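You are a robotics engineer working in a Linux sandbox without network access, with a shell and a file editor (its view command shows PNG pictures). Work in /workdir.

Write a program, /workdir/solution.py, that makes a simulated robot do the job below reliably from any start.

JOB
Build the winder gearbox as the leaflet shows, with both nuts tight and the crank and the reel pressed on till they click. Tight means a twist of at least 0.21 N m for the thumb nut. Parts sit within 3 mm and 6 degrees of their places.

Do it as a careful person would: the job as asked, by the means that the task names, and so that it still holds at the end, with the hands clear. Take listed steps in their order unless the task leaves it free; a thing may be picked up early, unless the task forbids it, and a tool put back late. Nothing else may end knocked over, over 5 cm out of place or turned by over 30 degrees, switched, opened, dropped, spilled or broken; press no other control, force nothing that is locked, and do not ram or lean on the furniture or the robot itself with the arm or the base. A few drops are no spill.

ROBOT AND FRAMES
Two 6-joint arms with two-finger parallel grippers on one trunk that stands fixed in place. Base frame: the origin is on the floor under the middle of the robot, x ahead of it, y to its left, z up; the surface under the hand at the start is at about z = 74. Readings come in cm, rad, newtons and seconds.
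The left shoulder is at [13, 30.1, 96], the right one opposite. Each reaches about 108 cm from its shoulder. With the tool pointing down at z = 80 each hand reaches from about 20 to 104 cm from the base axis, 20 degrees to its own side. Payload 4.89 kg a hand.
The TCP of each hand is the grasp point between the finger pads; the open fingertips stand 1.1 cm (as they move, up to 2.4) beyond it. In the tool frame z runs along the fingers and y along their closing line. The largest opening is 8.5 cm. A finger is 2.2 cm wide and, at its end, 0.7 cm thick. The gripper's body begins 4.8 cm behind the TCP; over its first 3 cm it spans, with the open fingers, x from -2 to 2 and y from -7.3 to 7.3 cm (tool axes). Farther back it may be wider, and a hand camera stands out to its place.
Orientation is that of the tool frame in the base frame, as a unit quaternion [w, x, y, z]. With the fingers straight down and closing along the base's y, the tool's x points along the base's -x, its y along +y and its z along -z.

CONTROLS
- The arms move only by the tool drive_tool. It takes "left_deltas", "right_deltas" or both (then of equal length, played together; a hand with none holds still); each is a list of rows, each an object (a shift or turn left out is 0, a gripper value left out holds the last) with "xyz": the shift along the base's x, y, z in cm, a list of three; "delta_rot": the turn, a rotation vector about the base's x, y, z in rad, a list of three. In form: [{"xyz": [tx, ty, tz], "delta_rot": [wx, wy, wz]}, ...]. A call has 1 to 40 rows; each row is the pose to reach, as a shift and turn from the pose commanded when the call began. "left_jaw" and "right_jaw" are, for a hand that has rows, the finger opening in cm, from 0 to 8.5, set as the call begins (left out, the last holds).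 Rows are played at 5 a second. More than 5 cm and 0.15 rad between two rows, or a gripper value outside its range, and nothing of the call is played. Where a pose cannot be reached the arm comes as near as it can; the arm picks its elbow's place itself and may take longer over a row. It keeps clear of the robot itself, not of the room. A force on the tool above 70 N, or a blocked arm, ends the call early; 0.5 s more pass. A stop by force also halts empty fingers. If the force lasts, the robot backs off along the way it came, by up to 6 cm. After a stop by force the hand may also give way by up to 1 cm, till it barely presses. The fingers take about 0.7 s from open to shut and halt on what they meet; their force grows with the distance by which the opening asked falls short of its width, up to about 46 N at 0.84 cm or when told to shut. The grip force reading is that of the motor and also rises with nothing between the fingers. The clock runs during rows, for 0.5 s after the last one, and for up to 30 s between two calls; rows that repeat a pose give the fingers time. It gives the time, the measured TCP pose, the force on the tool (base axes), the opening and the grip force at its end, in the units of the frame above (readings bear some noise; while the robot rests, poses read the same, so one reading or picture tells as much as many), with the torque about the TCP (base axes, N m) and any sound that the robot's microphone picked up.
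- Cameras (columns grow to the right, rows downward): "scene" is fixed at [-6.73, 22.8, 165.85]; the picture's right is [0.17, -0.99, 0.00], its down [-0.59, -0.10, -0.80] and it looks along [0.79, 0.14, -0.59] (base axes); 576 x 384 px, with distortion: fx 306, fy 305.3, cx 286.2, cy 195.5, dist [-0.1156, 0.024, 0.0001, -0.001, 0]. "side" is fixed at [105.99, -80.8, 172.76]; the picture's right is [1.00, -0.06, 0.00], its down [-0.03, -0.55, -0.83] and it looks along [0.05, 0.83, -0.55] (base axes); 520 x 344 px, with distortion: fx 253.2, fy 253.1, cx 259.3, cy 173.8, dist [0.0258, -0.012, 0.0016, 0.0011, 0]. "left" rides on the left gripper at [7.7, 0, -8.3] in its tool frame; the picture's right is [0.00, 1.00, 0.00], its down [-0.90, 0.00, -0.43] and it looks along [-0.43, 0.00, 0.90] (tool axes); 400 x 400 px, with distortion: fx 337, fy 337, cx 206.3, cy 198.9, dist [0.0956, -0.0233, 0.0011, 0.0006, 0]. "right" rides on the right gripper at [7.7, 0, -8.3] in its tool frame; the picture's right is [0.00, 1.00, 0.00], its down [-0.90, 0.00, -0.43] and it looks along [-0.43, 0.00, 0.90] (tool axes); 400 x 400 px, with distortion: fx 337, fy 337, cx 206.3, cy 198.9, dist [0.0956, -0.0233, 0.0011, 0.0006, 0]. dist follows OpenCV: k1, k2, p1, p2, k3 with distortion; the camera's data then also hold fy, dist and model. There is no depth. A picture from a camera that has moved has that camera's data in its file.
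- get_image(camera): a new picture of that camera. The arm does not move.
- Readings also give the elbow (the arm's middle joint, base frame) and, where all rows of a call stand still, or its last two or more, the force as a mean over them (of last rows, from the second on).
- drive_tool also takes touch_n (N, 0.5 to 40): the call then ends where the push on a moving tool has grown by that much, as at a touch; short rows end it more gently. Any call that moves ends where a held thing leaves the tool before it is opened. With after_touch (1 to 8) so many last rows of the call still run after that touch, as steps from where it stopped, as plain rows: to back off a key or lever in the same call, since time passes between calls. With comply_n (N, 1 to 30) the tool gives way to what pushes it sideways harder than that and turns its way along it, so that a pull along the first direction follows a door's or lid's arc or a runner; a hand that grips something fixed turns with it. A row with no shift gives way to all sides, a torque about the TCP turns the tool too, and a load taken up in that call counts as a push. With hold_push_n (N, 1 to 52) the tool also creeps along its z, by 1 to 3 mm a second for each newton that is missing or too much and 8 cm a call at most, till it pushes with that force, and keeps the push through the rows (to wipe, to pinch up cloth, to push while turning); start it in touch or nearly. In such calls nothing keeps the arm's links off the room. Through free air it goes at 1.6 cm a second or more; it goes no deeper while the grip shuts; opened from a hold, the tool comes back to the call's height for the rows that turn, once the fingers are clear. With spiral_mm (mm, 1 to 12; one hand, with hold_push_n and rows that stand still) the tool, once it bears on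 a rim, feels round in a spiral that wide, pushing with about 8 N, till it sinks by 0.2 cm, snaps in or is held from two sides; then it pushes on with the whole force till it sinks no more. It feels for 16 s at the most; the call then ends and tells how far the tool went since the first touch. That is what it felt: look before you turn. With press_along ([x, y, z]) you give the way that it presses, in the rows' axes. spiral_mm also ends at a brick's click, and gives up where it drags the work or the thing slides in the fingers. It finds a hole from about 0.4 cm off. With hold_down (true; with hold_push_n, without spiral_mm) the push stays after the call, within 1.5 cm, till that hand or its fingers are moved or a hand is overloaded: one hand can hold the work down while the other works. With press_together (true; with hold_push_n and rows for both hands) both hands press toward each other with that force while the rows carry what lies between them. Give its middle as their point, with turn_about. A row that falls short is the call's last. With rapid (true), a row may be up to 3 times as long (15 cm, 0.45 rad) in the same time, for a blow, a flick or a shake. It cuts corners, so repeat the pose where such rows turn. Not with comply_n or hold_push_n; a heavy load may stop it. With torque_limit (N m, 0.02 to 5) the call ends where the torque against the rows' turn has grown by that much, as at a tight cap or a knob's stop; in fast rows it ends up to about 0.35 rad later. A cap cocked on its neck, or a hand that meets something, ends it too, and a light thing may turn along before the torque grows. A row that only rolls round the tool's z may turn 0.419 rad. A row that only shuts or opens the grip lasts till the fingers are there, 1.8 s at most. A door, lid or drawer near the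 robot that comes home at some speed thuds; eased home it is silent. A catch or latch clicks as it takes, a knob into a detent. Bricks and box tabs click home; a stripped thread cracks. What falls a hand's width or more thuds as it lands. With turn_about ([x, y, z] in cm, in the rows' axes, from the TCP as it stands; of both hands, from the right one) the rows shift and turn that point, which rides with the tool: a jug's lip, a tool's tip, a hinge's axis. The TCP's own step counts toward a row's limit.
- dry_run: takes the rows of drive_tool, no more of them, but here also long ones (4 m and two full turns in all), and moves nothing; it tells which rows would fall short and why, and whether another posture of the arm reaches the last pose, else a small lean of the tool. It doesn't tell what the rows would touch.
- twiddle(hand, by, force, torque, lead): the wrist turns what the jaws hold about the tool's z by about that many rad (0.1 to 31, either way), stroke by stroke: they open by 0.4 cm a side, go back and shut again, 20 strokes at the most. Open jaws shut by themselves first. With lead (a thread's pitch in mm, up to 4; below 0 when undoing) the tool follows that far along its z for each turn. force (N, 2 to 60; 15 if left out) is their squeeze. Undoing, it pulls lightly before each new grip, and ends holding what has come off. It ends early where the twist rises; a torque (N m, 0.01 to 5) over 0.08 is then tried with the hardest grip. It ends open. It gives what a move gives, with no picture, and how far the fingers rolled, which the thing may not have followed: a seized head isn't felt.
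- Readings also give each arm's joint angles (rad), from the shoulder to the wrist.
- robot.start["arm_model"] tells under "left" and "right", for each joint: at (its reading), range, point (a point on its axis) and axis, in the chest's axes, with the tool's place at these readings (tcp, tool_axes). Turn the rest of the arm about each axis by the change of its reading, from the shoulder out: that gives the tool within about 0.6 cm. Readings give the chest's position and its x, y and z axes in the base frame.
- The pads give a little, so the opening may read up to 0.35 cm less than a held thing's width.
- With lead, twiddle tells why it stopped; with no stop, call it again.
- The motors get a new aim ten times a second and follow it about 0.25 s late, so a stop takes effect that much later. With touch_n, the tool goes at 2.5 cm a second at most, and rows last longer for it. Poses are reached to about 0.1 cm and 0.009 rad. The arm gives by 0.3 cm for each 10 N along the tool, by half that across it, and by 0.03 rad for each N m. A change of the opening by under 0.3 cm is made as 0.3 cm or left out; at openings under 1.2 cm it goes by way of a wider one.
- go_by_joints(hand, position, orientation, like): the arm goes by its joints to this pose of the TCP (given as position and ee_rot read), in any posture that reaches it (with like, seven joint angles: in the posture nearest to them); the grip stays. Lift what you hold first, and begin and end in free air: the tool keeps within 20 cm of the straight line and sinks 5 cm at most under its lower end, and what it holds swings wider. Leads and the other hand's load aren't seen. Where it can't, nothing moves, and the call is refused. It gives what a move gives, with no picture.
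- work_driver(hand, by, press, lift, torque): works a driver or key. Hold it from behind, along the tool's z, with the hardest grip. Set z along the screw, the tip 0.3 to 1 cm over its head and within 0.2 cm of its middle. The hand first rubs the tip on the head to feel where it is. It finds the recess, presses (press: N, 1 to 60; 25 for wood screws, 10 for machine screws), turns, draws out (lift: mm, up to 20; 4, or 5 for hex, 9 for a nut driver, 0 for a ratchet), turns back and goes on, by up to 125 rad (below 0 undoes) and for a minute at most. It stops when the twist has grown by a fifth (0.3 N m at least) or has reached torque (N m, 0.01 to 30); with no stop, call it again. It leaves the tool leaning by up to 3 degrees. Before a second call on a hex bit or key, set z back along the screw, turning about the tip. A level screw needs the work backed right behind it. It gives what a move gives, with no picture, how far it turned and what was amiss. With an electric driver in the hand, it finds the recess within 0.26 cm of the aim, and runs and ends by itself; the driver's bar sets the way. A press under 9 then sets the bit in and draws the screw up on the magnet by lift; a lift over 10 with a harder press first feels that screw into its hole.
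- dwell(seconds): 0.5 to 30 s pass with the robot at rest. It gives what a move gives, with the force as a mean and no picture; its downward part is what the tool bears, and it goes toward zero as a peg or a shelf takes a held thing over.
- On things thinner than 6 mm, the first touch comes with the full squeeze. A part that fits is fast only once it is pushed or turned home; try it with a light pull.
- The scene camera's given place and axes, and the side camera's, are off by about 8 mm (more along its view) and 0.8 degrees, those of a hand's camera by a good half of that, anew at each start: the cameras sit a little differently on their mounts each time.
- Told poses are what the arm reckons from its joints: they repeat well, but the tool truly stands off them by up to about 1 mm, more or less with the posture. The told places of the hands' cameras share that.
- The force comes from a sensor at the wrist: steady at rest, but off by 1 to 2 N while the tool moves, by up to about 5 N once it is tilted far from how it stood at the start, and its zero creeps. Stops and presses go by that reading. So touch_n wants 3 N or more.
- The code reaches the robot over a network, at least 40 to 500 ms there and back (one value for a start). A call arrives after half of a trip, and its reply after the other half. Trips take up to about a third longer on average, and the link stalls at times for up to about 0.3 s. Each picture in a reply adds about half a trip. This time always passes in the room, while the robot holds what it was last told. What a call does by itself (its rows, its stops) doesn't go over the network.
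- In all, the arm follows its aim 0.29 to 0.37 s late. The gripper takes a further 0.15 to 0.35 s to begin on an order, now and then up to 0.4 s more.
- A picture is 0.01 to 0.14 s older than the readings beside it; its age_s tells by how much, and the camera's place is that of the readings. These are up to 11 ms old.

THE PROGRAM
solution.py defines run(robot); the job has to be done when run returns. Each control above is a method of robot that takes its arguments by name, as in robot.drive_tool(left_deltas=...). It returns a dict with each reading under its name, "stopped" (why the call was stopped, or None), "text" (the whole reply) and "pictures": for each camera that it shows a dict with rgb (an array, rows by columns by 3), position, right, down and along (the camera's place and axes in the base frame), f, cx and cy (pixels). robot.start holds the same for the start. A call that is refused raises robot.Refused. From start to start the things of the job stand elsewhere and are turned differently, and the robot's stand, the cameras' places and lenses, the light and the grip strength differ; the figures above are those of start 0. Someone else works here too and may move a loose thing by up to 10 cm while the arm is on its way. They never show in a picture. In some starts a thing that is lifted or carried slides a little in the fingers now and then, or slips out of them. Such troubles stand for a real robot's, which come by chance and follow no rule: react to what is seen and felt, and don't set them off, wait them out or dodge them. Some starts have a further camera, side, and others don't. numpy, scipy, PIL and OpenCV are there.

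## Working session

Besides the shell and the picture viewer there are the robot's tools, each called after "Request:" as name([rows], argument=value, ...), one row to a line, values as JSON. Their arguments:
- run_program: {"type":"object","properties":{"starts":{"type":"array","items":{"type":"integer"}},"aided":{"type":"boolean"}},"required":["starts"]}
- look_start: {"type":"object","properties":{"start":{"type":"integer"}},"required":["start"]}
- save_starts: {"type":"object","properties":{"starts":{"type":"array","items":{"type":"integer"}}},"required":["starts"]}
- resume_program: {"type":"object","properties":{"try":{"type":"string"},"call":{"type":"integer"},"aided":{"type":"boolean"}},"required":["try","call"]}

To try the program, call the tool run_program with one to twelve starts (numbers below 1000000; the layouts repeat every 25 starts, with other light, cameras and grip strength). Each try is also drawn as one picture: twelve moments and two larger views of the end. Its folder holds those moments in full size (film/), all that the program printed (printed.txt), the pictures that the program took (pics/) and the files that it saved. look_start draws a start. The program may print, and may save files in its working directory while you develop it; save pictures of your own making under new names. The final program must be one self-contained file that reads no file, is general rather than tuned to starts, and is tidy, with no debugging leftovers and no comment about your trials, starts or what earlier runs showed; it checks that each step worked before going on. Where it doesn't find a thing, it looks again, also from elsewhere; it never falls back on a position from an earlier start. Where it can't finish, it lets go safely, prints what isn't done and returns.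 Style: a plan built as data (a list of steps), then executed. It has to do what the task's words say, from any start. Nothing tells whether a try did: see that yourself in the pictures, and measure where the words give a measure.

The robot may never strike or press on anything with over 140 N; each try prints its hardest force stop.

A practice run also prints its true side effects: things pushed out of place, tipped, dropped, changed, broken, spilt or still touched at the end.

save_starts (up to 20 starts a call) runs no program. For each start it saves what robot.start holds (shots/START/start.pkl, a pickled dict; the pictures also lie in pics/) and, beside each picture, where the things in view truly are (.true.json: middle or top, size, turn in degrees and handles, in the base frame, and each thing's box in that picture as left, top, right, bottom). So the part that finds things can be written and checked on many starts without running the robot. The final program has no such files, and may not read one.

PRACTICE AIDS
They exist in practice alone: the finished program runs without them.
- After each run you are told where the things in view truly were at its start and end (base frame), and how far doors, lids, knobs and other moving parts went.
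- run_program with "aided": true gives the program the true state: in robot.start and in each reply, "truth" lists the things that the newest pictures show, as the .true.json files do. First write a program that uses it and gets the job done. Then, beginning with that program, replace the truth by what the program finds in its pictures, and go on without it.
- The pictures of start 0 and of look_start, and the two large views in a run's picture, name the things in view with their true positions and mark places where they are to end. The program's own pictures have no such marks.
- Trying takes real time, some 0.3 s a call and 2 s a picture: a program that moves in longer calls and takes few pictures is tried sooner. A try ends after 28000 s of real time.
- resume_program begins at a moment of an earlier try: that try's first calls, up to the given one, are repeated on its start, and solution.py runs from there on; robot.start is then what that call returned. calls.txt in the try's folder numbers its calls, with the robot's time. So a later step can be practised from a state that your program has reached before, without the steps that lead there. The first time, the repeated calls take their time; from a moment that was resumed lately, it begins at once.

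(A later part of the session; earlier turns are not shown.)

Request:
run_program(starts=[100,104,106,107,109,111,113,114,116,117,120,124], aided=true)

```text
start 100: the program crashed; ended at 3276 s after 1329 calls; force stops 0; side effects: none; picture: runs/021_start100/film.png
truly, at the start (base frame, cm): crank gear middle [81.2, 56.6, 77.5], turned 162.0 degrees; short spacer middle [57.5, 10.5, 75.5], turned -35.0 degrees; long spacer middle [64.8, 16.8, 76.0], turned 104.0 degrees; double gear middle [87.9, 47.6, 76.0], turned -70.0 degrees; double gear middle [100.2, 58.7, 75.7], turned -79.0 degrees; reel gear middle [73.3, 51.1, 76.5], turned -157.0 degrees; short spacer middle [55.2, 8.6, 75.5], turned -20.0 degrees; metal pillar middle [60.7, 15.7, 76.5], turned -59.0 degrees; metal pillar middle [54.2, 4.9, 75.5], turned 18.0 degrees; acrylic cover middle [81.0, 27.9, 76.5], turned -135.0 degrees; thumb nut middle [52.9, 32.2, 75.2], turned 38.0 degrees; thumb nut middle [54.5, 20.6, 75.7], turned 120.0 degrees; crank middle [45.3, 22.0, 75.9], turned 105.0 degrees; take-up reel middle [89.2, 25.8, 75.8], turned 49.0 degrees; address label middle [52.5, -3.7, 81.5], turned -135.0 degrees; label feeder middle [55.9, -7.1, 77.7], turned -135.0 degrees
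truly, at the end (base frame, cm): steel axle middle [91.9, 55.7, 75.4], turned 20.0 degrees; crank gear middle [81.3, 56.6, 77.5], turned 162.0 degrees; long spacer middle [64.8, 16.8, 76.0], turned 104.0 degrees; double gear middle [87.9, 47.6, 76.0], turned -70.0 degrees; double gear middle [100.2, 58.8, 75.6], turned -78.0 degrees; reel gear middle [73.3, 51.1, 76.5], turned -157.0 degrees; metal pillar middle [60.7, 15.7, 76.5], turned -59.0 degrees; metal pillar middle [54.2, 4.9, 75.5], turned 18.0 degrees; acrylic cover middle [81.0, 27.9, 76.5], turned -135.0 degrees; thumb nut middle [52.9, 32.2, 75.2], turned 37.0 degrees; thumb nut middle [54.5, 20.6, 75.7], turned 120.0 degrees; crank middle [45.2, 22.0, 75.9], turned 106.0 degrees; take-up reel middle [89.2, 25.8, 75.8], turned 50.0 degrees; dice pack middle [110.3, 55.2, 74.9], turned -131.0 degrees; badge tin middle [116.0, 49.5, 74.8], turned -145.0 degrees; gearbox base middle [72.5, 36.4, 78.6], turned -135.0 degrees
 1953, in print
    if SPY and sys.exc_info()[0] not in(None,Trouble): SPY[0].say('BUG',traceback.format_exc())
                                                       ~~~~~~~~~~^^^^^^^^^^^^^^^^^^^^^^^^^^^^^^
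  File "solution.py", line 1889, in say
    def say(s,*a): print(f"[{s.n} t{s.state['time']:.0f} p{len(s.log)}]",*a,file=s.f,flush=True)
                   ~~~~~^^^^^^^^^^^^^^^^^^^^^^^^^^^^^^^^^^^^^^^^^^^^^^^^^^^^^^^^^^^^^^^^^^^^^^^^
  File "solution.py", line 1953, in print
    if SPY and sys.exc_info()[0] not in(None,Trouble): SPY[0].say('BUG',traceback.format_exc())
                                                                        ~~~~~~~~~~~~~~~~~~~~^^
    return "".join(format_exception(sys.exception(), limit=limit, chain=chain))
                   ~~~~~~~~~~~~~~~~^^^^^^^^^^^^^^^^^^^^^^^^^^^^^^^^^^^^^^^^^^^
    return list(te.format(chain=chain, colorize=colorize))
    yield from _ctx.emit(exc.stack.format(colorize=colorize))
                         ~~~~~~~~~~~~~~~~^^^^^^^^^^^^^^^^^^^
    formatted_frame = self.format_frame_summary(frame_summary, colorize=colorize)
    if frame_summary._dedented_lines and frame_summary._dedented_lines.strip():
       ^^^^^^^^^^^^^^^^^^^^^^^^^^^^^
    self._lines_dedented = textwrap.dedent(self._lines)
                           ~~~~~~~~~~~~~~~^^^^^^^^^^^^^
    text = re.sub(r'(?m)^' + margin, '', text)
    return _compile(pattern, flags).sub(repl, string, count)
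           ~~~~~~~~^^^^^^^^^^^^^^^^
RecursionError: maximum recursion depth exceeded

start 104: the program crashed; ended at 3537 s after 1494 calls; force stops 0; side effects: none; picture: runs/021_start104/film.png
truly, at the start (base frame, cm): crank gear middle [98.6, 49.8, 77.5], turned -19.0 degrees; short spacer middle [55.9, 17.2, 75.5], turned 95.0 degrees; long spacer middle [55.2, 1.0, 76.0], turned 94.0 degrees; double gear middle [92.8, 41.2, 76.0], turned -91.0 degrees; double gear middle [95.7, 56.1, 75.7], turned 36.0 degrees; reel gear middle [88.6, 49.3, 76.5], turned 118.0 degrees; short spacer middle [54.1, 20.7, 75.5], turned 118.0 degrees; metal pillar middle [63.5, 30.4, 76.5], turned 169.0 degrees; metal pillar middle [44.9, 9.5, 76.5], turned 89.0 degrees; acrylic cover middle [81.0, 20.9, 76.5], turned -135.0 degrees; thumb nut middle [67.9, 35.1, 75.7], turned -140.0 degrees; thumb nut middle [52.7, 12.8, 75.7], turned -173.0 degrees; crank middle [58.5, 27.8, 75.9], turned -66.0 degrees; take-up reel middle [69.7, 4.9, 76.1], turned -118.0 degrees; address label middle [52.5, -10.8, 81.5], turned -135.0 degrees; label feeder middle [55.9, -14.2, 77.7], turned -135.0 degrees
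truly, at the end (base frame, cm): steel axle middle [58.9, 6.7, 75.4], turned 111.0 degrees; crank gear middle [98.6, 49.8, 77.5], turned -19.0 degrees; long spacer middle [55.2, 1.0, 76.0], turned 94.0 degrees; double gear middle [92.8, 41.2, 76.0], turned -91.0 degrees; double gear middle [95.7, 56.1, 75.7], turned 36.0 degrees; reel gear middle [88.6, 49.3, 76.5], turned 118.0 degrees; metal pillar middle [63.5, 30.4, 76.5], turned 169.0 degrees; metal pillar middle [44.9, 9.5, 76.5], turned 89.0 degrees; acrylic cover middle [81.0, 20.9, 76.5], turned -135.0 degrees; thumb nut middle [67.9, 35.1, 75.7], turned -140.0 degrees; thumb nut middle [52.7, 12.8, 75.7], turned -173.0 degrees; crank middle [58.5, 27.8, 75.9], turned -66.0 degrees; take-up reel middle [69.7, 4.9, 76.1], turned -118.0 degrees; gearbox kit board middle [75.3, 26.5, 75.1], turned -135.0 degrees; gearbox base middle [72.5, 29.3, 78.6], turned -135.0 degrees; address label middle [52.5, -10.8, 81.5], turned -135.0 degrees
 1953, in print
    if SPY and sys.exc_info()[0] not in(None,Trouble): SPY[0].say('BUG',traceback.format_exc())
                                                       ~~~~~~~~~~^^^^^^^^^^^^^^^^^^^^^^^^^^^^^^
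  File "solution.py", line 1889, in say
    def say(s,*a): print(f"[{s.n} t{s.state['time']:.0f} p{len(s.log)}]",*a,file=s.f,flush=True)
                   ~~~~~^^^^^^^^^^^^^^^^^^^^^^^^^^^^^^^^^^^^^^^^^^^^^^^^^^^^^^^^^^^^^^^^^^^^^^^^
  File "solution.py", line 1953, in print
    if SPY and sys.exc_info()[0] not in(None,Trouble): SPY[0].say('BUG',traceback.format_exc())
                                                                        ~~~~~~~~~~~~~~~~~~~~^^
    return "".join(format_exception(sys.exception(), limit=limit, chain=chain))
                   ~~~~~~~~~~~~~~~~^^^^^^^^^^^^^^^^^^^^^^^^^^^^^^^^^^^^^^^^^^^
    return list(te.format(chain=chain, colorize=colorize))
    yield from _ctx.emit(exc.stack.format(colorize=colorize))
                         ~~~~~~~~~~~~~~~~^^^^^^^^^^^^^^^^^^^
    formatted_frame = self.format_frame_summary(frame_summary, colorize=colorize)
    if frame_summary._dedented_lines and frame_summary._dedented_lines.strip():
       ^^^^^^^^^^^^^^^^^^^^^^^^^^^^^
    self._lines_dedented = textwrap.dedent(self._lines)
                           ~~~~~~~~~~~~~~~^^^^^^^^^^^^^
    text = re.sub(r'(?m)^' + margin, '', text)
    return _compile(pattern, flags).sub(repl, string, count)
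           ~~~~~~~~^^^^^^^^^^^^^^^^
RecursionError: maximum recursion depth exceeded

start 106: the program crashed; ended at 119 s after 56 calls; force stops 0; side effects: none; picture: runs/021_start106/film.png
truly, at the start (base frame, cm): steel axle middle [102.7, 40.4, 77.5], turned -135.0 degrees; steel axle middle [99.8, 37.6, 77.5], turned -135.0 degrees; steel axle middle [97.0, 34.8, 77.5], turned -135.0 degrees; steel axle middle [94.2, 32.0, 77.5], turned -135.0 degrees; crank gear middle [91.6, 40.4, 77.5], turned -58.0 degrees; short spacer middle [40.1, 10.3, 74.5], turned -109.0 degrees; long spacer middle [64.6, 34.9, 76.0], turned 136.0 degrees; double gear middle [68.9, 37.9, 76.0], turned -148.0 degrees; double gear middle [88.2, 49.6, 76.0], turned -58.0 degrees; reel gear middle [81.7, 55.2, 76.1], turned -152.0 degrees; short spacer middle [46.5, 19.3, 74.5], turned -86.0 degrees; metal pillar middle [50.9, 20.1, 76.5], turned -148.0 degrees; metal pillar middle [68.4, 16.5, 76.5], turned 39.0 degrees; acrylic cover middle [81.0, 20.9, 76.5], turned -135.0 degrees; thumb nut middle [54.9, 22.8, 75.7], turned -177.0 degrees; thumb nut middle [59.3, 5.8, 75.7], turned -148.0 degrees
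truly, at the end (base frame, cm): steel axle middle [99.8, 37.6, 77.5], turned -135.0 degrees; steel axle middle [97.0, 34.8, 77.5], turned -135.0 degrees; steel axle middle [77.0, 31.7, 77.4], turned -167.0 degrees; crank gear middle [91.6, 40.4, 77.5], turned -58.0 degrees; short spacer middle [40.1, 10.3, 74.5], turned -109.0 degrees; long spacer middle [64.6, 34.9, 76.0], turned 136.0 degrees; double gear middle [68.9, 37.9, 76.0], turned -148.0 degrees; double gear middle [88.2, 49.6, 76.0], turned -58.0 degrees; reel gear middle [81.7, 55.2, 76.1], turned -152.0 degrees; short spacer middle [46.5, 19.3, 74.5], turned -86.0 degrees; metal pillar middle [50.9, 20.1, 76.5], turned -148.0 degrees; metal pillar middle [68.4, 16.5, 76.5], turned 39.0 degrees; acrylic cover middle [81.0, 20.9, 76.5], turned -135.0 degrees; thumb nut middle [54.9, 22.8, 75.7], turned -176.0 degrees; thumb nut middle [59.3, 5.8, 75.7], turned -148.0 degrees; crank middle [55.1, 0.0, 75.9], turned 93.0 degrees
on.py", line 1889, in say
    def say(s,*a): print(f"[{s.n} t{s.state['time']:.0f} p{len(s.log)}]",*a,file=s.f,flush=True)
                   ~~~~~^^^^^^^^^^^^^^^^^^^^^^^^^^^^^^^^^^^^^^^^^^^^^^^^^^^^^^^^^^^^^^^^^^^^^^^^
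  File "solution.py", line 1953, in print
    if SPY and sys.exc_info()[0] not in(None,Trouble): SPY[0].say('BUG',traceback.format_exc())
                                                                        ~~~~~~~~~~~~~~~~~~~~^^
    return "".join(format_exception(sys.exception(), limit=limit, chain=chain))
                   ~~~~~~~~~~~~~~~~^^^^^^^^^^^^^^^^^^^^^^^^^^^^^^^^^^^^^^^^^^^
    te = TracebackException(type(value), value, tb, limit=limit, compact=True)
    context = TracebackException(
        type(e.__context__),
    ...<6 lines>...
        max_group_depth=max_group_depth,
        _seen=_seen)
    self.stack = StackSummary._extract_from_extended_frame_gen(
                 ~~~~~~~~~~~~~~~~~~~~~~~~~~~~~~~~~~~~~~~~~~~~~^
        _walk_tb_with_full_positions(exc_traceback),
        ^^^^^^^^^^^^^^^^^^^^^^^^^^^^^^^^^^^^^^^^^^^^
        limit=limit, lookup_lines=lookup_lines,
        ^^^^^^^^^^^^^^^^^^^^^^^^^^^^^^^^^^^^^^^
        capture_locals=capture_locals)
        ^^^^^^^^^^^^^^^^^^^^^^^^^^^^^^
    f.line
    self._set_lines()
    ~~~~~~~~~~~~~~~^^
    line = linecache.getline(self.filename, lineno).rstrip()
           ~~~~~~~~~~~~~~~~~^^^^^^^^^^^^^^^^^^^^^^^
    lines = getlines(filename, module_globals)
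RecursionError: maximum recursion depth exceeded

start 107: the program crashed; ended at 250 s after 120 calls; force stops 0; side effects: none; picture: runs/021_start107/film.png
truly, at the start (base frame, cm): steel axle middle [102.7, 40.4, 77.5], turned -135.0 degrees; steel axle middle [99.8, 37.6, 77.5], turned -135.0 degrees; steel axle middle [97.0, 34.8, 77.5], turned -135.0 degrees; steel axle middle [94.2, 32.0, 77.5], turned -135.0 degrees; crank gear middle [70.0, 38.3, 77.5], turned -82.0 degrees; short spacer middle [58.3, 5.7, 75.5], turned -161.0 degrees; long spacer middle [53.4, 4.0, 76.0], turned 120.0 degrees; double gear middle [77.4, 47.2, 76.0], turned 139.0 degrees; double gear middle [97.9, 44.1, 76.0], turned -164.0 degrees; reel gear middle [83.9, 51.6, 76.5], turned 100.0 degrees; short spacer middle [54.2, 8.8, 75.5], turned 125.0 degrees; metal pillar middle [53.0, 22.1, 76.5], turned -110.0 degrees; metal pillar middle [62.8, 13.2, 76.5], turned 20.0 degrees; acrylic cover middle [81.0, 20.9, 76.5], turned -135.0 degrees; thumb nut middle [59.7, 29.1, 75.7], turned 109.0 degrees; thumb nut middle [44.5, 7.9, 75.1], turned 86.0 degrees
truly, at the end (base frame, cm): crank gear middle [70.0, 38.3, 77.5], turned -82.0 degrees; long spacer middle [53.4, 4.0, 76.0], turned 120.0 degrees; double gear middle [77.4, 47.2, 76.0], turned 139.0 degrees; double gear middle [97.9, 44.1, 76.0], turned -164.0 degrees; reel gear middle [83.9, 51.6, 76.5], turned 100.0 degrees; metal pillar middle [53.0, 22.1, 76.5], turned -110.0 degrees; metal pillar middle [62.8, 13.2, 76.5], turned 20.0 degrees; acrylic cover middle [81.0, 20.9, 76.5], turned -135.0 degrees; thumb nut middle [59.7, 29.1, 75.7], turned 109.0 degrees; thumb nut middle [44.5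, 7.9, 75.1], turned 86.0 degrees; crank middle [51.0, 12.8, 75.9], turned -104.0 degrees; take-up reel middle [80.8, 6.2, 75.1], turned -129.0 degrees; gearbox base middle [72.5, 29.3, 78.6], turned -135.0 degrees; gearbox kit board middle [75.3, 26.5, 75.1], turned -135.0 degrees; address label middle [52.5, -10.8, 81.5], turned -135.0 degrees; label feeder middle [55.9, -14.2, 77.7], turned -135.0 degrees
 1953, in print
    if SPY and sys.exc_info()[0] not in(None,Trouble): SPY[0].say('BUG',traceback.format_exc())
                                                       ~~~~~~~~~~^^^^^^^^^^^^^^^^^^^^^^^^^^^^^^
  File "solution.py", line 1889, in say
    def say(s,*a): print(f"[{s.n} t{s.state['time']:.0f} p{len(s.log)}]",*a,file=s.f,flush=True)
                   ~~~~~^^^^^^^^^^^^^^^^^^^^^^^^^^^^^^^^^^^^^^^^^^^^^^^^^^^^^^^^^^^^^^^^^^^^^^^^
  File "solution.py", line 1953, in print
    if SPY and sys.exc_info()[0] not in(None,Trouble): SPY[0].say('BUG',traceback.format_exc())
                                                                        ~~~~~~~~~~~~~~~~~~~~^^
    return "".join(format_exception(sys.exception(), limit=limit, chain=chain))
                   ~~~~~~~~~~~~~~~~^^^^^^^^^^^^^^^^^^^^^^^^^^^^^^^^^^^^^^^^^^^
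    return list(te.format(chain=chain, colorize=colorize))
    yield from _ctx.emit(exc.stack.format(colorize=colorize))
                         ~~~~~~~~~~~~~~~~^^^^^^^^^^^^^^^^^^^
    formatted_frame = self.format_frame_summary(frame_summary, colorize=colorize)
    if frame_summary._dedented_lines and frame_summary._dedented_lines.strip():
       ^^^^^^^^^^^^^^^^^^^^^^^^^^^^^
    self._lines_dedented = textwrap.dedent(self._lines)
                           ~~~~~~~~~~~~~~~^^^^^^^^^^^^^
    text = re.sub(r'(?m)^' + margin, '', text)
    return _compile(pattern, flags).sub(repl, string, count)
           ~~~~~~~~^^^^^^^^^^^^^^^^
RecursionError: maximum recursion depth exceeded

start 109: the program crashed; ended at 1399 s after 500 calls; force stops 0; side effects: gb double1 is still touched; picture: runs/021_start109/film.png
truly, at the start (base frame, cm): steel axle middle [99.1, 51.1, 77.5], turned -135.0 degrees; steel axle middle [96.3, 48.2, 77.5], turned -135.0 degrees; steel axle middle [93.5, 45.4, 77.5], turned -135.0 degrees; steel axle middle [90.7, 42.6, 77.5], turned -135.0 degrees; crank gear middle [68.8, 52.8, 77.5], turned 113.0 degrees; short spacer middle [41.2, 25.7, 75.5], turned -123.0 degrees; long spacer middle [55.3, 38.7, 76.0], turned -27.0 degrees; double gear middle [76.9, 58.7, 76.0], turned 141.0 degrees; double gear middle [97.1, 56.9, 76.0], turned 61.0 degrees; reel gear middle [87.3, 46.2, 76.5], turned -30.0 degrees; short spacer middle [63.9, 24.6, 75.5], turned 158.0 degrees; metal pillar middle [48.0, 35.9, 74.9], turned 45.0 degrees; metal pillar middle [57.6, 27.6, 76.5], turned 73.0 degrees; acrylic cover middle [77.4, 31.5, 76.5], turned -135.0 degrees; thumb nut middle [38.6, 21.1, 75.2], turned 158.0 degrees; thumb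 nut middle [45.9, 15.9, 75.7], turned -59.0 degrees
truly, at the end (base frame, cm): steel axle middle [80.9, 43.0, 77.5], turned -118.0 degrees; steel axle middle [67.5, 38.5, 78.3], turned -120.0 degrees; steel axle middle [68.7, 41.1, 79.5], turned 58.0 degrees; crank gear middle [72.9, 44.0, 79.5], turned 155.0 degrees; long spacer middle [64.8, 36.0, 78.0], turned 15.0 degrees; double gear middle [68.9, 41.2, 78.6], turned -58.0 degrees; double gear middle [69.2, 40.8, 82.9], turned -64.0 degrees; reel gear middle [87.3, 46.2, 76.5], turned -30.0 degrees; short spacer middle [67.5, 38.5, 77.6], turned -41.0 degrees; metal pillar middle [48.0, 35.9, 74.9], turned 45.0 degrees; metal pillar middle [57.6, 27.6, 76.5], turned 73.0 degrees; acrylic cover middle [77.4, 31.5, 76.5], turned -135.0 degrees; thumb nut middle [38.5, 21.0, 75.1], turned 160.0 degrees; thumb nut middle [45.9, 15.9, 75.7], turned -59.0 degrees; crank middle [52.3, 21.8, 75.9], turned 71.0 degrees; take-up reel middle [76.1, 17.8, 75.1], turned -51.0 degrees
 1953, in print
    if SPY and sys.exc_info()[0] not in(None,Trouble): SPY[0].say('BUG',traceback.format_exc())
                                                       ~~~~~~~~~~^^^^^^^^^^^^^^^^^^^^^^^^^^^^^^
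  File "solution.py", line 1889, in say
    def say(s,*a): print(f"[{s.n} t{s.state['time']:.0f} p{len(s.log)}]",*a,file=s.f,flush=True)
                   ~~~~~^^^^^^^^^^^^^^^^^^^^^^^^^^^^^^^^^^^^^^^^^^^^^^^^^^^^^^^^^^^^^^^^^^^^^^^^
  File "solution.py", line 1953, in print
    if SPY and sys.exc_info()[0] not in(None,Trouble): SPY[0].say('BUG',traceback.format_exc())
                                                                        ~~~~~~~~~~~~~~~~~~~~^^
    return "".join(format_exception(sys.exception(), limit=limit, chain=chain))
                   ~~~~~~~~~~~~~~~~^^^^^^^^^^^^^^^^^^^^^^^^^^^^^^^^^^^^^^^^^^^
    return list(te.format(chain=chain, colorize=colorize))
    yield from _ctx.emit(exc.stack.format(colorize=colorize))
                         ~~~~~~~~~~~~~~~~^^^^^^^^^^^^^^^^^^^
    formatted_frame = self.format_frame_summary(frame_summary, colorize=colorize)
    if frame_summary._dedented_lines and frame_summary._dedented_lines.strip():
       ^^^^^^^^^^^^^^^^^^^^^^^^^^^^^
    self._lines_dedented = textwrap.dedent(self._lines)
                           ~~~~~~~~~~~~~~~^^^^^^^^^^^^^
    text = re.sub(r'(?m)^' + margin, '', text)
    return _compile(pattern, flags).sub(repl, string, count)
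           ~~~~~~~~^^^^^^^^^^^^^^^^
RecursionError: maximum recursion depth exceeded

start 111: the program ran to its end; ended at 1388 s after 582 calls; force stops 0; side effects: none; picture: runs/021_start111/film.png
truly, at the start (base frame, cm): steel axle middle [97.0, 34.8, 77.5], turned -135.0 degrees; steel axle middle [94.2, 32.0, 77.5], turned -135.0 degrees; crank gear middle [103.5, 49.2, 76.9], turned 54.0 degrees; short spacer middle [59.4, 25.9, 75.5], turned -139.0 degrees; long spacer middle [63.2, 29.1, 76.0], turned 11.0 degrees; double gear middle [84.5, 41.4, 76.0], turned -117.0 degrees; double gear middle [90.2, 35.8, 76.0], turned -149.0 degrees; reel gear middle [67.5, 41.0, 76.1], turned 149.0 degrees; metal pillar middle [46.9, 16.5, 76.5], turned 33.0 degrees; metal pillar middle [54.4, 2.8, 76.5], turned -94.0 degrees; acrylic cover middle [81.0, 20.9, 76.5], turned -135.0 degrees; thumb nut middle [63.1, 8.6, 75.7], turned -53.0 degrees; thumb nut middle [51.4, 11.0, 75.7], turned -172.0 degrees; crank middle [57.7, 14.6, 75.9], turned -172.0 degrees; take-up reel middle [62.8, -1.8, 76.1], turned -112.0 degrees; address label middle [52.5, -10.8, 81.5], turned -135.0 degrees
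truly, at the end (base frame, cm): steel axle middle [71.2, 28.0, 78.3], turned -90.0 degrees; steel axle middle [73.9, 30.7, 78.3], turned -89.0 degrees; crank gear middle [76.5, 33.4, 79.5], turned 127.0 degrees; double gear middle [73.9, 30.7, 78.0], turned -91.0 degrees; double gear middle [71.2, 28.0, 79.0], turned -130.0 degrees; reel gear middle [68.5, 25.3, 80.5], turned 178.0 degrees; metal pillar middle [80.5, 37.2, 78.5], turned 94.0 degrees; metal pillar middle [64.6, 21.4, 78.5], turned -18.0 degrees; acrylic cover middle [72.5, 29.3, 80.4], turned -135.0 degrees; thumb nut middle [80.4, 37.2, 81.4], turned 2.0 degrees; thumb nut middle [64.6, 21.4, 81.4], turned -148.0 degrees; crank middle [75.6, 32.4, 82.6], turned -135.0 degrees; take-up reel middle [68.5, 25.3, 82.2], turned -64.0 degrees; gearbox base middle [72.5, 29.3, 78.6], turned -135.0 degrees; gearbox kit board middle [75.3, 26.5, 75.1], turned -135.0 degrees; address label middle [52.5, -10.8, 81.5], turned -135.0 degrees
fit the short spacer at x = +1.9 cm: the short spacer has slid in the fingers
fit the double gear at x = +1.9 cm: the double gear is no longer where it was
fit the short spacer at x = -1.9 cm: a move was cut short (stopped in row 2 (left hand): the held thing left the tool)
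screw on the thumb nut at x = +11.2 cm: the thumb nut has slid in the fingers
all done 1388

start 113: the program crashed; ended at 1126 s after 553 calls; force stops 0; side effects: none; picture: runs/021_start113/film.png
truly, at the start (base frame, cm): steel axle middle [102.7, 40.4, 77.5], turned -135.0 degrees; steel axle middle [99.8, 37.6, 77.5], turned -135.0 degrees; steel axle middle [97.0, 34.8, 77.5], turned -135.0 degrees; steel axle middle [94.2, 32.0, 77.5], turned -135.0 degrees; crank gear middle [81.2, 49.1, 77.5], turned 9.0 degrees; short spacer middle [70.0, 38.3, 75.5], turned 28.0 degrees; long spacer middle [51.2, 23.9, 75.0], turned 22.0 degrees; double gear middle [87.5, 41.0, 76.0], turned 89.0 degrees; double gear middle [95.4, 56.7, 75.6], turned 4.0 degrees; reel gear middle [102.6, 49.7, 76.2], turned -115.0 degrees; short spacer middle [57.1, 17.0, 75.5], turned -130.0 degrees; metal pillar middle [43.6, 16.0, 75.5], turned 92.0 degrees; metal pillar middle [55.8, 11.4, 76.5], turned 147.0 degrees; acrylic cover middle [81.0, 20.9, 76.5], turned -135.0 degrees; thumb nut middle [48.8, 14.8, 75.7], turned 72.0 degrees; thumb nut middle [63.8, 35.8, 75.3], turned 180.0 degrees
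truly, at the end (base frame, cm): steel axle middle [61.1, -1.2, 75.4], turned -25.0 degrees; crank gear middle [81.2, 49.1, 77.5], turned 9.0 degrees; double gear middle [87.5, 41.0, 76.0], turned 89.0 degrees; double gear middle [95.4, 56.7, 75.6], turned 4.0 degrees; reel gear middle [102.6, 49.7, 76.2], turned -115.0 degrees; metal pillar middle [43.6, 16.0, 75.5], turned 92.0 degrees; metal pillar middle [55.8, 11.4, 76.5], turned 147.0 degrees; acrylic cover middle [81.0, 20.9, 76.5], turned -135.0 degrees; thumb nut middle [48.8, 14.8, 75.7], turned 72.0 degrees; thumb nut middle [63.7, 35.8, 75.2], turned 180.0 degrees; crank middle [45.2, 7.8, 75.5], turned -163.0 degrees; take-up reel middle [79.7, 5.9, 75.1], turned -82.0 degrees; address label middle [52.5, -10.8, 81.5], turned -135.0 degrees; label feeder middle [55.9, -14.2, 77.7], turned -135.0 degrees; gearbox kit board middle [75.3, 26.5, 75.1], turned -135.0 degrees; gearbox base middle [72.5, 29.3, 78.6], turned -135.0 degrees
on.py", line 1889, in say
    def say(s,*a): print(f"[{s.n} t{s.state['time']:.0f} p{len(s.log)}]",*a,file=s.f,flush=True)
                   ~~~~~^^^^^^^^^^^^^^^^^^^^^^^^^^^^^^^^^^^^^^^^^^^^^^^^^^^^^^^^^^^^^^^^^^^^^^^^
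  File "solution.py", line 1953, in print
    if SPY and sys.exc_info()[0] not in(None,Trouble): SPY[0].say('BUG',traceback.format_exc())
                                                                        ~~~~~~~~~~~~~~~~~~~~^^
    return "".join(format_exception(sys.exception(), limit=limit, chain=chain))
                   ~~~~~~~~~~~~~~~~^^^^^^^^^^^^^^^^^^^^^^^^^^^^^^^^^^^^^^^^^^^
    te = TracebackException(type(value), value, tb, limit=limit, compact=True)
    context = TracebackException(
        type(e.__context__),
    ...<6 lines>...
        max_group_depth=max_group_depth,
        _seen=_seen)
    self.stack = StackSummary._extract_from_extended_frame_gen(
                 ~~~~~~~~~~~~~~~~~~~~~~~~~~~~~~~~~~~~~~~~~~~~~^
        _walk_tb_with_full_positions(exc_traceback),
        ^^^^^^^^^^^^^^^^^^^^^^^^^^^^^^^^^^^^^^^^^^^^
        limit=limit, lookup_lines=lookup_lines,
        ^^^^^^^^^^^^^^^^^^^^^^^^^^^^^^^^^^^^^^^
        capture_locals=capture_locals)
        ^^^^^^^^^^^^^^^^^^^^^^^^^^^^^^
    f.line
    self._set_lines()
    ~~~~~~~~~~~~~~~^^
    line = linecache.getline(self.filename, lineno).rstrip()
           ~~~~~~~~~~~~~~~~~^^^^^^^^^^^^^^^^^^^^^^^
    lines = getlines(filename, module_globals)
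RecursionError: maximum recursion depth exceeded

start 114: the program crashed; ended at 2313 s after 1089 calls; force stops 0; side effects: none; picture: runs/021_start114/film.png
truly, at the start (base frame, cm): steel axle middle [102.7, 40.4, 77.5], turned -135.0 degrees; steel axle middle [99.8, 37.6, 77.5], turned -135.0 degrees; steel axle middle [97.0, 34.8, 77.5], turned -135.0 degrees; steel axle middle [94.2, 32.0, 77.5], turned -135.0 degrees; crank gear middle [78.8, 49.3, 77.5], turned -171.0 degrees; short spacer middle [71.9, 16.5, 75.5], turned 114.0 degrees; long spacer middle [53.7, 2.3, 76.0], turned 167.0 degrees; double gear middle [89.8, 39.6, 76.0], turned -135.0 degrees; double gear middle [96.4, 48.4, 76.0], turned -134.0 degrees; reel gear middle [88.5, 54.7, 76.5], turned 47.0 degrees; short spacer middle [53.7, 16.3, 75.5], turned -71.0 degrees; metal pillar middle [63.6, 36.6, 75.5], turned -179.0 degrees; metal pillar middle [70.0, 45.2, 74.9], turned -135.0 degrees; acrylic cover middle [81.0, 20.9, 76.5], turned -135.0 degrees; thumb nut middle [50.6, 20.9, 75.7], turned -172.0 degrees; thumb nut middle [59.5, 28.6, 75.7], turned -17.0 degrees
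truly, at the end (base frame, cm): steel axle middle [60.8, -0.1, 75.4], turned 113.0 degrees; crank gear middle [78.8, 49.3, 77.5], turned -171.0 degrees; long spacer middle [53.7, 2.3, 76.0], turned 167.0 degrees; double gear middle [89.8, 39.6, 76.0], turned -135.0 degrees; double gear middle [96.4, 48.4, 76.0], turned -134.0 degrees; reel gear middle [88.5, 54.7, 76.5], turned 47.0 degrees; metal pillar middle [63.6, 36.6, 75.5], turned -179.0 degrees; metal pillar middle [70.0, 45.2, 74.9], turned -135.0 degrees; acrylic cover middle [81.1, 20.7, 76.5], turned -136.0 degrees; thumb nut middle [50.6, 20.9, 75.7], turned -172.0 degrees; thumb nut middle [59.5, 28.6, 75.7], turned -17.0 degrees; crank middle [46.2, 9.5, 75.9], turned 24.0 degrees; take-up reel middle [81.1, 8.1, 75.1], turned -15.0 degrees; address label middle [52.5, -10.8, 81.5], turned -135.0 degrees; label feeder middle [55.9, -14.2, 77.7], turned -135.0 degrees; gearbox kit board middle [75.3, 26.5, 75.1], turned -135.0 degrees
 1953, in print
    if SPY and sys.exc_info()[0] not in(None,Trouble): SPY[0].say('BUG',traceback.format_exc())
                                                       ~~~~~~~~~~^^^^^^^^^^^^^^^^^^^^^^^^^^^^^^
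  File "solution.py", line 1889, in say
    def say(s,*a): print(f"[{s.n} t{s.state['time']:.0f} p{len(s.log)}]",*a,file=s.f,flush=True)
                   ~~~~~^^^^^^^^^^^^^^^^^^^^^^^^^^^^^^^^^^^^^^^^^^^^^^^^^^^^^^^^^^^^^^^^^^^^^^^^
  File "solution.py", line 1953, in print
    if SPY and sys.exc_info()[0] not in(None,Trouble): SPY[0].say('BUG',traceback.format_exc())
                                                                        ~~~~~~~~~~~~~~~~~~~~^^
    return "".join(format_exception(sys.exception(), limit=limit, chain=chain))
                   ~~~~~~~~~~~~~~~~^^^^^^^^^^^^^^^^^^^^^^^^^^^^^^^^^^^^^^^^^^^
    return list(te.format(chain=chain, colorize=colorize))
    yield from _ctx.emit(exc.stack.format(colorize=colorize))
                         ~~~~~~~~~~~~~~~~^^^^^^^^^^^^^^^^^^^
    formatted_frame = self.format_frame_summary(frame_summary, colorize=colorize)
    if frame_summary._dedented_lines and frame_summary._dedented_lines.strip():
       ^^^^^^^^^^^^^^^^^^^^^^^^^^^^^
    self._lines_dedented = textwrap.dedent(self._lines)
                           ~~~~~~~~~~~~~~~^^^^^^^^^^^^^
    text = re.sub(r'(?m)^' + margin, '', text)
    return _compile(pattern, flags).sub(repl, string, count)
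           ~~~~~~~~^^^^^^^^^^^^^^^^
RecursionError: maximum recursion depth exceeded

start 116: the program crashed; ended at 277 s after 137 calls; force stops 0; side effects: none; picture: runs/021_start116/film.png
truly, at the start (base frame, cm): crank gear middle [82.2, 64.3, 77.5], turned 164.0 degrees; short spacer middle [49.4, 9.4, 74.5], turned 160.0 degrees; long spacer middle [44.7, 28.4, 76.0], turned 117.0 degrees; double gear middle [67.5, 50.8, 76.0], turned -69.0 degrees; double gear middle [91.4, 53.2, 76.0], turned -50.0 degrees; reel gear middle [91.1, 67.3, 76.3], turned 39.0 degrees; metal pillar middle [47.4, 17.7, 76.5], turned 177.0 degrees; metal pillar middle [52.9, 32.7, 76.5], turned 30.0 degrees; acrylic cover middle [77.4, 31.5, 76.5], turned -135.0 degrees; thumb nut middle [47.5, 34.1, 75.0], turned -52.0 degrees; thumb nut middle [54.7, 37.5, 75.7], turned 35.0 degrees; crank middle [42.5, 22.0, 75.9], turned 33.0 degrees; take-up reel middle [72.6, 14.6, 75.6], turned 32.0 degrees; address label middle [49.0, -0.2, 81.5], turned -135.0 degrees; label feeder middle [52.4, -3.6, 77.7], turned -135.0 degrees; gearbox base middle [68.9, 40.0, 78.6], turned -135.0 degrees
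truly, at the end (base frame, cm): crank gear middle [73.0, 44.0, 79.5], turned 178.0 degrees; long spacer middle [44.7, 28.4, 76.0], turned 117.0 degrees; double gear middle [67.5, 50.8, 76.0], turned -69.0 degrees; double gear middle [91.4, 53.2, 76.0], turned -50.0 degrees; reel gear middle [91.1, 67.3, 76.3], turned 39.0 degrees; short spacer middle [71.2, 30.8, 75.5], turned -52.0 degrees; metal pillar middle [47.4, 17.7, 76.5], turned 177.0 degrees; metal pillar middle [52.9, 32.7, 76.5], turned 30.0 degrees; acrylic cover middle [77.4, 31.5, 76.5], turned -135.0 degrees; thumb nut middle [47.5, 34.1, 75.0], turned -52.0 degrees; thumb nut middle [54.7, 37.5, 75.7], turned 35.0 degrees; crank middle [42.5, 22.0, 75.9], turned 33.0 degrees; take-up reel middle [72.7, 14.6, 75.6], turned 32.0 degrees; gearbox kit board middle [71.8, 37.1, 75.1], turned -135.0 degrees; gearbox base middle [68.9, 39.9, 78.6], turned -135.0 degrees; gearbox leaflet middle [95.8, 15.0, 87.3], turned -133.0 degrees
on.py", line 1889, in say
    def say(s,*a): print(f"[{s.n} t{s.state['time']:.0f} p{len(s.log)}]",*a,file=s.f,flush=True)
                   ~~~~~^^^^^^^^^^^^^^^^^^^^^^^^^^^^^^^^^^^^^^^^^^^^^^^^^^^^^^^^^^^^^^^^^^^^^^^^
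  File "solution.py", line 1953, in print
    if SPY and sys.exc_info()[0] not in(None,Trouble): SPY[0].say('BUG',traceback.format_exc())
                                                                        ~~~~~~~~~~~~~~~~~~~~^^
    return "".join(format_exception(sys.exception(), limit=limit, chain=chain))
                   ~~~~~~~~~~~~~~~~^^^^^^^^^^^^^^^^^^^^^^^^^^^^^^^^^^^^^^^^^^^
    te = TracebackException(type(value), value, tb, limit=limit, compact=True)
    context = TracebackException(
        type(e.__context__),
    ...<6 lines>...
        max_group_depth=max_group_depth,
        _seen=_seen)
    self.stack = StackSummary._extract_from_extended_frame_gen(
                 ~~~~~~~~~~~~~~~~~~~~~~~~~~~~~~~~~~~~~~~~~~~~~^
        _walk_tb_with_full_positions(exc_traceback),
        ^^^^^^^^^^^^^^^^^^^^^^^^^^^^^^^^^^^^^^^^^^^^
        limit=limit, lookup_lines=lookup_lines,
        ^^^^^^^^^^^^^^^^^^^^^^^^^^^^^^^^^^^^^^^
        capture_locals=capture_locals)
        ^^^^^^^^^^^^^^^^^^^^^^^^^^^^^^
    f.line
    self._set_lines()
    ~~~~~~~~~~~~~~~^^
    line = linecache.getline(self.filename, lineno).rstrip()
           ~~~~~~~~~~~~~~~~~^^^^^^^^^^^^^^^^^^^^^^^
    lines = getlines(filename, module_globals)
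RecursionError: maximum recursion depth exceeded

start 117: the program crashed; ended at 2513 s after 1260 calls; force stops 0; side effects: none; picture: runs/021_start117/film.png
truly, at the start (base frame, cm): steel axle middle [102.7, 40.4, 77.5], turned -135.0 degrees; steel axle middle [99.8, 37.6, 77.5], turned -135.0 degrees; steel axle middle [97.0, 34.8, 77.5], turned -135.0 degrees; crank gear middle [86.3, 45.5, 77.5], turned -167.0 degrees; short spacer middle [53.2, 3.7, 75.5], turned 17.0 degrees; long spacer middle [58.8, 24.2, 76.0], turned 119.0 degrees; double gear middle [89.8, 39.6, 76.0], turned -135.0 degrees; double gear middle [96.2, 46.0, 76.0], turned -115.0 degrees; reel gear middle [83.8, 56.2, 76.3], turned 63.0 degrees; short spacer middle [61.2, 15.6, 75.5], turned 4.0 degrees; metal pillar middle [41.5, 14.6, 75.5], turned 40.0 degrees; metal pillar middle [56.3, 30.9, 74.9], turned -135.0 degrees; acrylic cover middle [81.0, 20.9, 76.5], turned -135.0 degrees; thumb nut middle [65.7, 10.5, 75.7], turned 17.0 degrees; thumb nut middle [73.9, 41.1, 75.7], turned 143.0 degrees; crank middle [47.7, 11.6, 75.9], turned 47.0 degrees
truly, at the end (base frame, cm): crank gear middle [76.4, 33.4, 79.5], turned -137.0 degrees; double gear middle [73.8, 30.7, 78.0], turned -101.0 degrees; double gear middle [71.1, 28.0, 79.0], turned -80.0 degrees; reel gear middle [68.5, 25.3, 80.5], turned 102.0 degrees; metal pillar middle [64.6, 21.4, 78.5], turned 128.0 degrees; metal pillar middle [80.3, 37.3, 78.5], turned -41.0 degrees; acrylic cover middle [81.1, 20.8, 76.5], turned 45.0 degrees; thumb nut middle [65.7, 10.5, 75.7], turned 17.0 degrees; thumb nut middle [73.9, 41.1, 75.7], turned 143.0 degrees; crank middle [47.4, 11.3, 75.9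], turned 51.0 degrees; take-up reel middle [63.0, 0.8, 76.1], turned -159.0 degrees; gearbox kit board middle [75.3, 26.5, 75.1], turned -135.0 degrees; gearbox base middle [72.4, 29.3, 78.6], turned -135.0 degrees; gearbox leaflet middle [95.4, -1.0, 87.3], turned -131.0 degrees; address label middle [52.5, -10.8, 81.5], turned -135.0 degrees; label feeder middle [55.9, -14.2, 77.7], turned -135.0 degrees
 1953, in print
    if SPY and sys.exc_info()[0] not in(None,Trouble): SPY[0].say('BUG',traceback.format_exc())
                                                       ~~~~~~~~~~^^^^^^^^^^^^^^^^^^^^^^^^^^^^^^
  File "solution.py", line 1889, in say
    def say(s,*a): print(f"[{s.n} t{s.state['time']:.0f} p{len(s.log)}]",*a,file=s.f,flush=True)
                   ~~~~~^^^^^^^^^^^^^^^^^^^^^^^^^^^^^^^^^^^^^^^^^^^^^^^^^^^^^^^^^^^^^^^^^^^^^^^^
  File "solution.py", line 1953, in print
    if SPY and sys.exc_info()[0] not in(None,Trouble): SPY[0].say('BUG',traceback.format_exc())
                                                                        ~~~~~~~~~~~~~~~~~~~~^^
    return "".join(format_exception(sys.exception(), limit=limit, chain=chain))
                   ~~~~~~~~~~~~~~~~^^^^^^^^^^^^^^^^^^^^^^^^^^^^^^^^^^^^^^^^^^^
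    return list(te.format(chain=chain, colorize=colorize))
    yield from _ctx.emit(exc.stack.format(colorize=colorize))
                         ~~~~~~~~~~~~~~~~^^^^^^^^^^^^^^^^^^^
    formatted_frame = self.format_frame_summary(frame_summary, colorize=colorize)
    if frame_summary._dedented_lines and frame_summary._dedented_lines.strip():
       ^^^^^^^^^^^^^^^^^^^^^^^^^^^^^
    self._lines_dedented = textwrap.dedent(self._lines)
                           ~~~~~~~~~~~~~~~^^^^^^^^^^^^^
    text = re.sub(r'(?m)^' + margin, '', text)
    return _compile(pattern, flags).sub(repl, string, count)
           ~~~~~~~~^^^^^^^^^^^^^^^^
RecursionError: maximum recursion depth exceeded

start 120: the program crashed; ended at 481 s after 270 calls; force stops 0; side effects: none; picture: runs/021_start120/film.png
truly, at the start (base frame, cm): steel axle middle [97.0, 34.8, 77.5], turned -135.0 degrees; steel axle middle [94.2, 32.0, 77.5], turned -135.0 degrees; crank gear middle [84.1, 41.7, 77.5], turned -3.0 degrees; short spacer middle [63.0, 32.5, 75.5], turned 66.0 degrees; long spacer middle [63.0, 37.3, 74.7], turned 40.0 degrees; double gear middle [71.9, 45.2, 75.6], turned 25.0 degrees; double gear middle [93.6, 50.3, 76.0], turned -179.0 degrees; reel gear middle [87.8, 58.1, 76.5], turned -1.0 degrees; short spacer middle [65.1, 11.5, 75.5], turned -125.0 degrees; metal pillar middle [89.0, 36.3, 76.5], turned 24.0 degrees; metal pillar middle [51.1, 19.2, 76.5], turned -38.0 degrees; acrylic cover middle [81.0, 20.9, 76.5], turned -135.0 degrees; thumb nut middle [54.7, 16.1, 75.7], turned 130.0 degrees; thumb nut middle [40.6, 14.9, 74.8], turned 1.0 degrees; crank middle [53.6, 6.2, 75.9], turned -63.0 degrees; take-up reel middle [77.4, 4.5, 75.1],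 turned -93.0 degrees
truly, at the end (base frame, cm): crank gear middle [76.5, 33.4, 79.5], turned 8.0 degrees; double gear middle [71.2, 28.0, 79.0], turned 45.0 degrees; double gear middle [73.8, 30.7, 78.0], turned -130.0 degrees; reel gear middle [87.8, 58.1, 76.5], turned -1.0 degrees; short spacer middle [65.1, 11.5, 75.5], turned -125.0 degrees; metal pillar middle [89.0, 36.3, 76.5], turned 24.0 degrees; metal pillar middle [51.1, 19.2, 76.5], turned -38.0 degrees; acrylic cover middle [81.0, 20.9, 76.5], turned -135.0 degrees; thumb nut middle [54.7, 16.1, 75.7], turned 130.0 degrees; thumb nut middle [40.6, 14.9, 74.8], turned 1.0 degrees; crank middle [53.6, 6.2, 75.9], turned -63.0 degrees; take-up reel middle [77.4, 4.5, 75.1], turned -93.0 degrees; address label middle [52.5, -10.8, 81.5], turned -135.0 degrees; label feeder middle [55.9, -14.2, 77.7], turned -135.0 degrees; gearbox kit board middle [75.3, 26.5, 75.1], turned -135.0 degrees; gearbox base middle [72.5, 29.3, 78.6], turned -135.0 degrees
on.py", line 1889, in say
    def say(s,*a): print(f"[{s.n} t{s.state['time']:.0f} p{len(s.log)}]",*a,file=s.f,flush=True)
                   ~~~~~^^^^^^^^^^^^^^^^^^^^^^^^^^^^^^^^^^^^^^^^^^^^^^^^^^^^^^^^^^^^^^^^^^^^^^^^
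  File "solution.py", line 1953, in print
    if SPY and sys.exc_info()[0] not in(None,Trouble): SPY[0].say('BUG',traceback.format_exc())
                                                                        ~~~~~~~~~~~~~~~~~~~~^^
    return "".join(format_exception(sys.exception(), limit=limit, chain=chain))
                   ~~~~~~~~~~~~~~~~^^^^^^^^^^^^^^^^^^^^^^^^^^^^^^^^^^^^^^^^^^^
    te = TracebackException(type(value), value, tb, limit=limit, compact=True)
    context = TracebackException(
        type(e.__context__),
    ...<6 lines>...
        max_group_depth=max_group_depth,
        _seen=_seen)
    self.stack = StackSummary._extract_from_extended_frame_gen(
                 ~~~~~~~~~~~~~~~~~~~~~~~~~~~~~~~~~~~~~~~~~~~~~^
        _walk_tb_with_full_positions(exc_traceback),
        ^^^^^^^^^^^^^^^^^^^^^^^^^^^^^^^^^^^^^^^^^^^^
        limit=limit, lookup_lines=lookup_lines,
        ^^^^^^^^^^^^^^^^^^^^^^^^^^^^^^^^^^^^^^^
        capture_locals=capture_locals)
        ^^^^^^^^^^^^^^^^^^^^^^^^^^^^^^
    f.line
    self._set_lines()
    ~~~~~~~~~~~~~~~^^
    line = linecache.getline(self.filename, lineno).rstrip()
           ~~~~~~~~~~~~~~~~~^^^^^^^^^^^^^^^^^^^^^^^
    lines = getlines(filename, module_globals)
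RecursionError: maximum recursion depth exceeded

start 124: the program crashed; ended at 1338 s after 695 calls; force stops 0; side effects: none; picture: runs/021_start124/film.png
truly, at the start (base frame, cm): steel axle middle [101.2, -44.0, 77.5], turned -180.0 degrees; steel axle middle [97.2, -44.0, 77.5], turned -180.0 degrees; steel axle middle [93.2, -44.0, 77.5], turned -180.0 degrees; steel axle middle [89.2, -44.0, 77.5], turned -180.0 degrees; crank gear middle [84.5, -23.8, 77.5], turned 4.0 degrees; short spacer middle [83.6, -38.0, 75.5], turned -142.0 degrees; long spacer middle [39.1, -25.4, 76.0], turned 162.0 degrees; double gear middle [91.7, -21.1, 76.0], turned 90.0 degrees; double gear middle [94.6, -33.3, 76.0], turned -90.0 degrees; reel gear middle [101.9, -22.4, 76.5], turned -82.0 degrees; short spacer middle [60.5, -23.3, 75.5], turned 42.0 degrees; metal pillar middle [35.5, -33.4, 74.9], turned -90.0 degrees; metal pillar middle [39.4, -21.0, 76.5], turned -179.0 degrees; acrylic cover middle [72.0, -42.5, 76.5], turned -180.0 degrees; thumb nut middle [50.1, -19.6, 75.2], turned -73.0 degrees; thumb nut middle [56.6, -32.1, 75.7], turned 98.0 degrees
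truly, at the end (base frame, cm): steel axle middle [101.2, -44.0, 77.5], turned -180.0 degrees; steel axle middle [51.2, -44.1, 75.4], turned -66.0 degrees; steel axle middle [77.7, -30.5, 78.3], turned -165.0 degrees; crank gear middle [84.5, -23.8, 77.5], turned 4.0 degrees; short spacer middle [83.6, -38.0, 75.5], turned -142.0 degrees; long spacer middle [39.1, -25.4, 76.0], turned 162.0 degrees; double gear middle [91.7, -21.1, 76.0], turned 90.0 degrees; double gear middle [94.6, -33.3, 76.0], turned -90.0 degrees; reel gear middle [101.9, -22.4, 76.5], turned -82.0 degrees; short spacer middle [60.5, -23.3, 75.5], turned 42.0 degrees; metal pillar middle [35.5, -33.4, 74.9], turned -90.0 degrees; metal pillar middle [39.4, -21.0, 76.5], turned -179.0 degrees; acrylic cover middle [72.0, -42.5, 76.5], turned -180.0 degrees; thumb nut middle [50.1, -19.6, 75.2], turned -73.0 degrees; thumb nut middle [56.6, -32.1, 75.7], turned 98.0 degrees; crank middle [44.2, -24.0, 75.9], turned -76.0 degrees
 1953, in print
    if SPY and sys.exc_info()[0] not in(None,Trouble): SPY[0].say('BUG',traceback.format_exc())
                                                       ~~~~~~~~~~^^^^^^^^^^^^^^^^^^^^^^^^^^^^^^
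  File "solution.py", line 1889, in say
    def say(s,*a): print(f"[{s.n} t{s.state['time']:.0f} p{len(s.log)}]",*a,file=s.f,flush=True)
                   ~~~~~^^^^^^^^^^^^^^^^^^^^^^^^^^^^^^^^^^^^^^^^^^^^^^^^^^^^^^^^^^^^^^^^^^^^^^^^
  File "solution.py", line 1953, in print
    if SPY and sys.exc_info()[0] not in(None,Trouble): SPY[0].say('BUG',traceback.format_exc())
                                                                        ~~~~~~~~~~~~~~~~~~~~^^
    return "".join(format_exception(sys.exception(), limit=limit, chain=chain))
                   ~~~~~~~~~~~~~~~~^^^^^^^^^^^^^^^^^^^^^^^^^^^^^^^^^^^^^^^^^^^
    return list(te.format(chain=chain, colorize=colorize))
    yield from _ctx.emit(exc.stack.format(colorize=colorize))
                         ~~~~~~~~~~~~~~~~^^^^^^^^^^^^^^^^^^^
    formatted_frame = self.format_frame_summary(frame_summary, colorize=colorize)
    if frame_summary._dedented_lines and frame_summary._dedented_lines.strip():
       ^^^^^^^^^^^^^^^^^^^^^^^^^^^^^
    self._lines_dedented = textwrap.dedent(self._lines)
                           ~~~~~~~~~~~~~~~^^^^^^^^^^^^^
    text = re.sub(r'(?m)^' + margin, '', text)
    return _compile(pattern, flags).sub(repl, string, count)
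           ~~~~~~~~^^^^^^^^^^^^^^^^
RecursionError: maximum recursion depth exceeded
```

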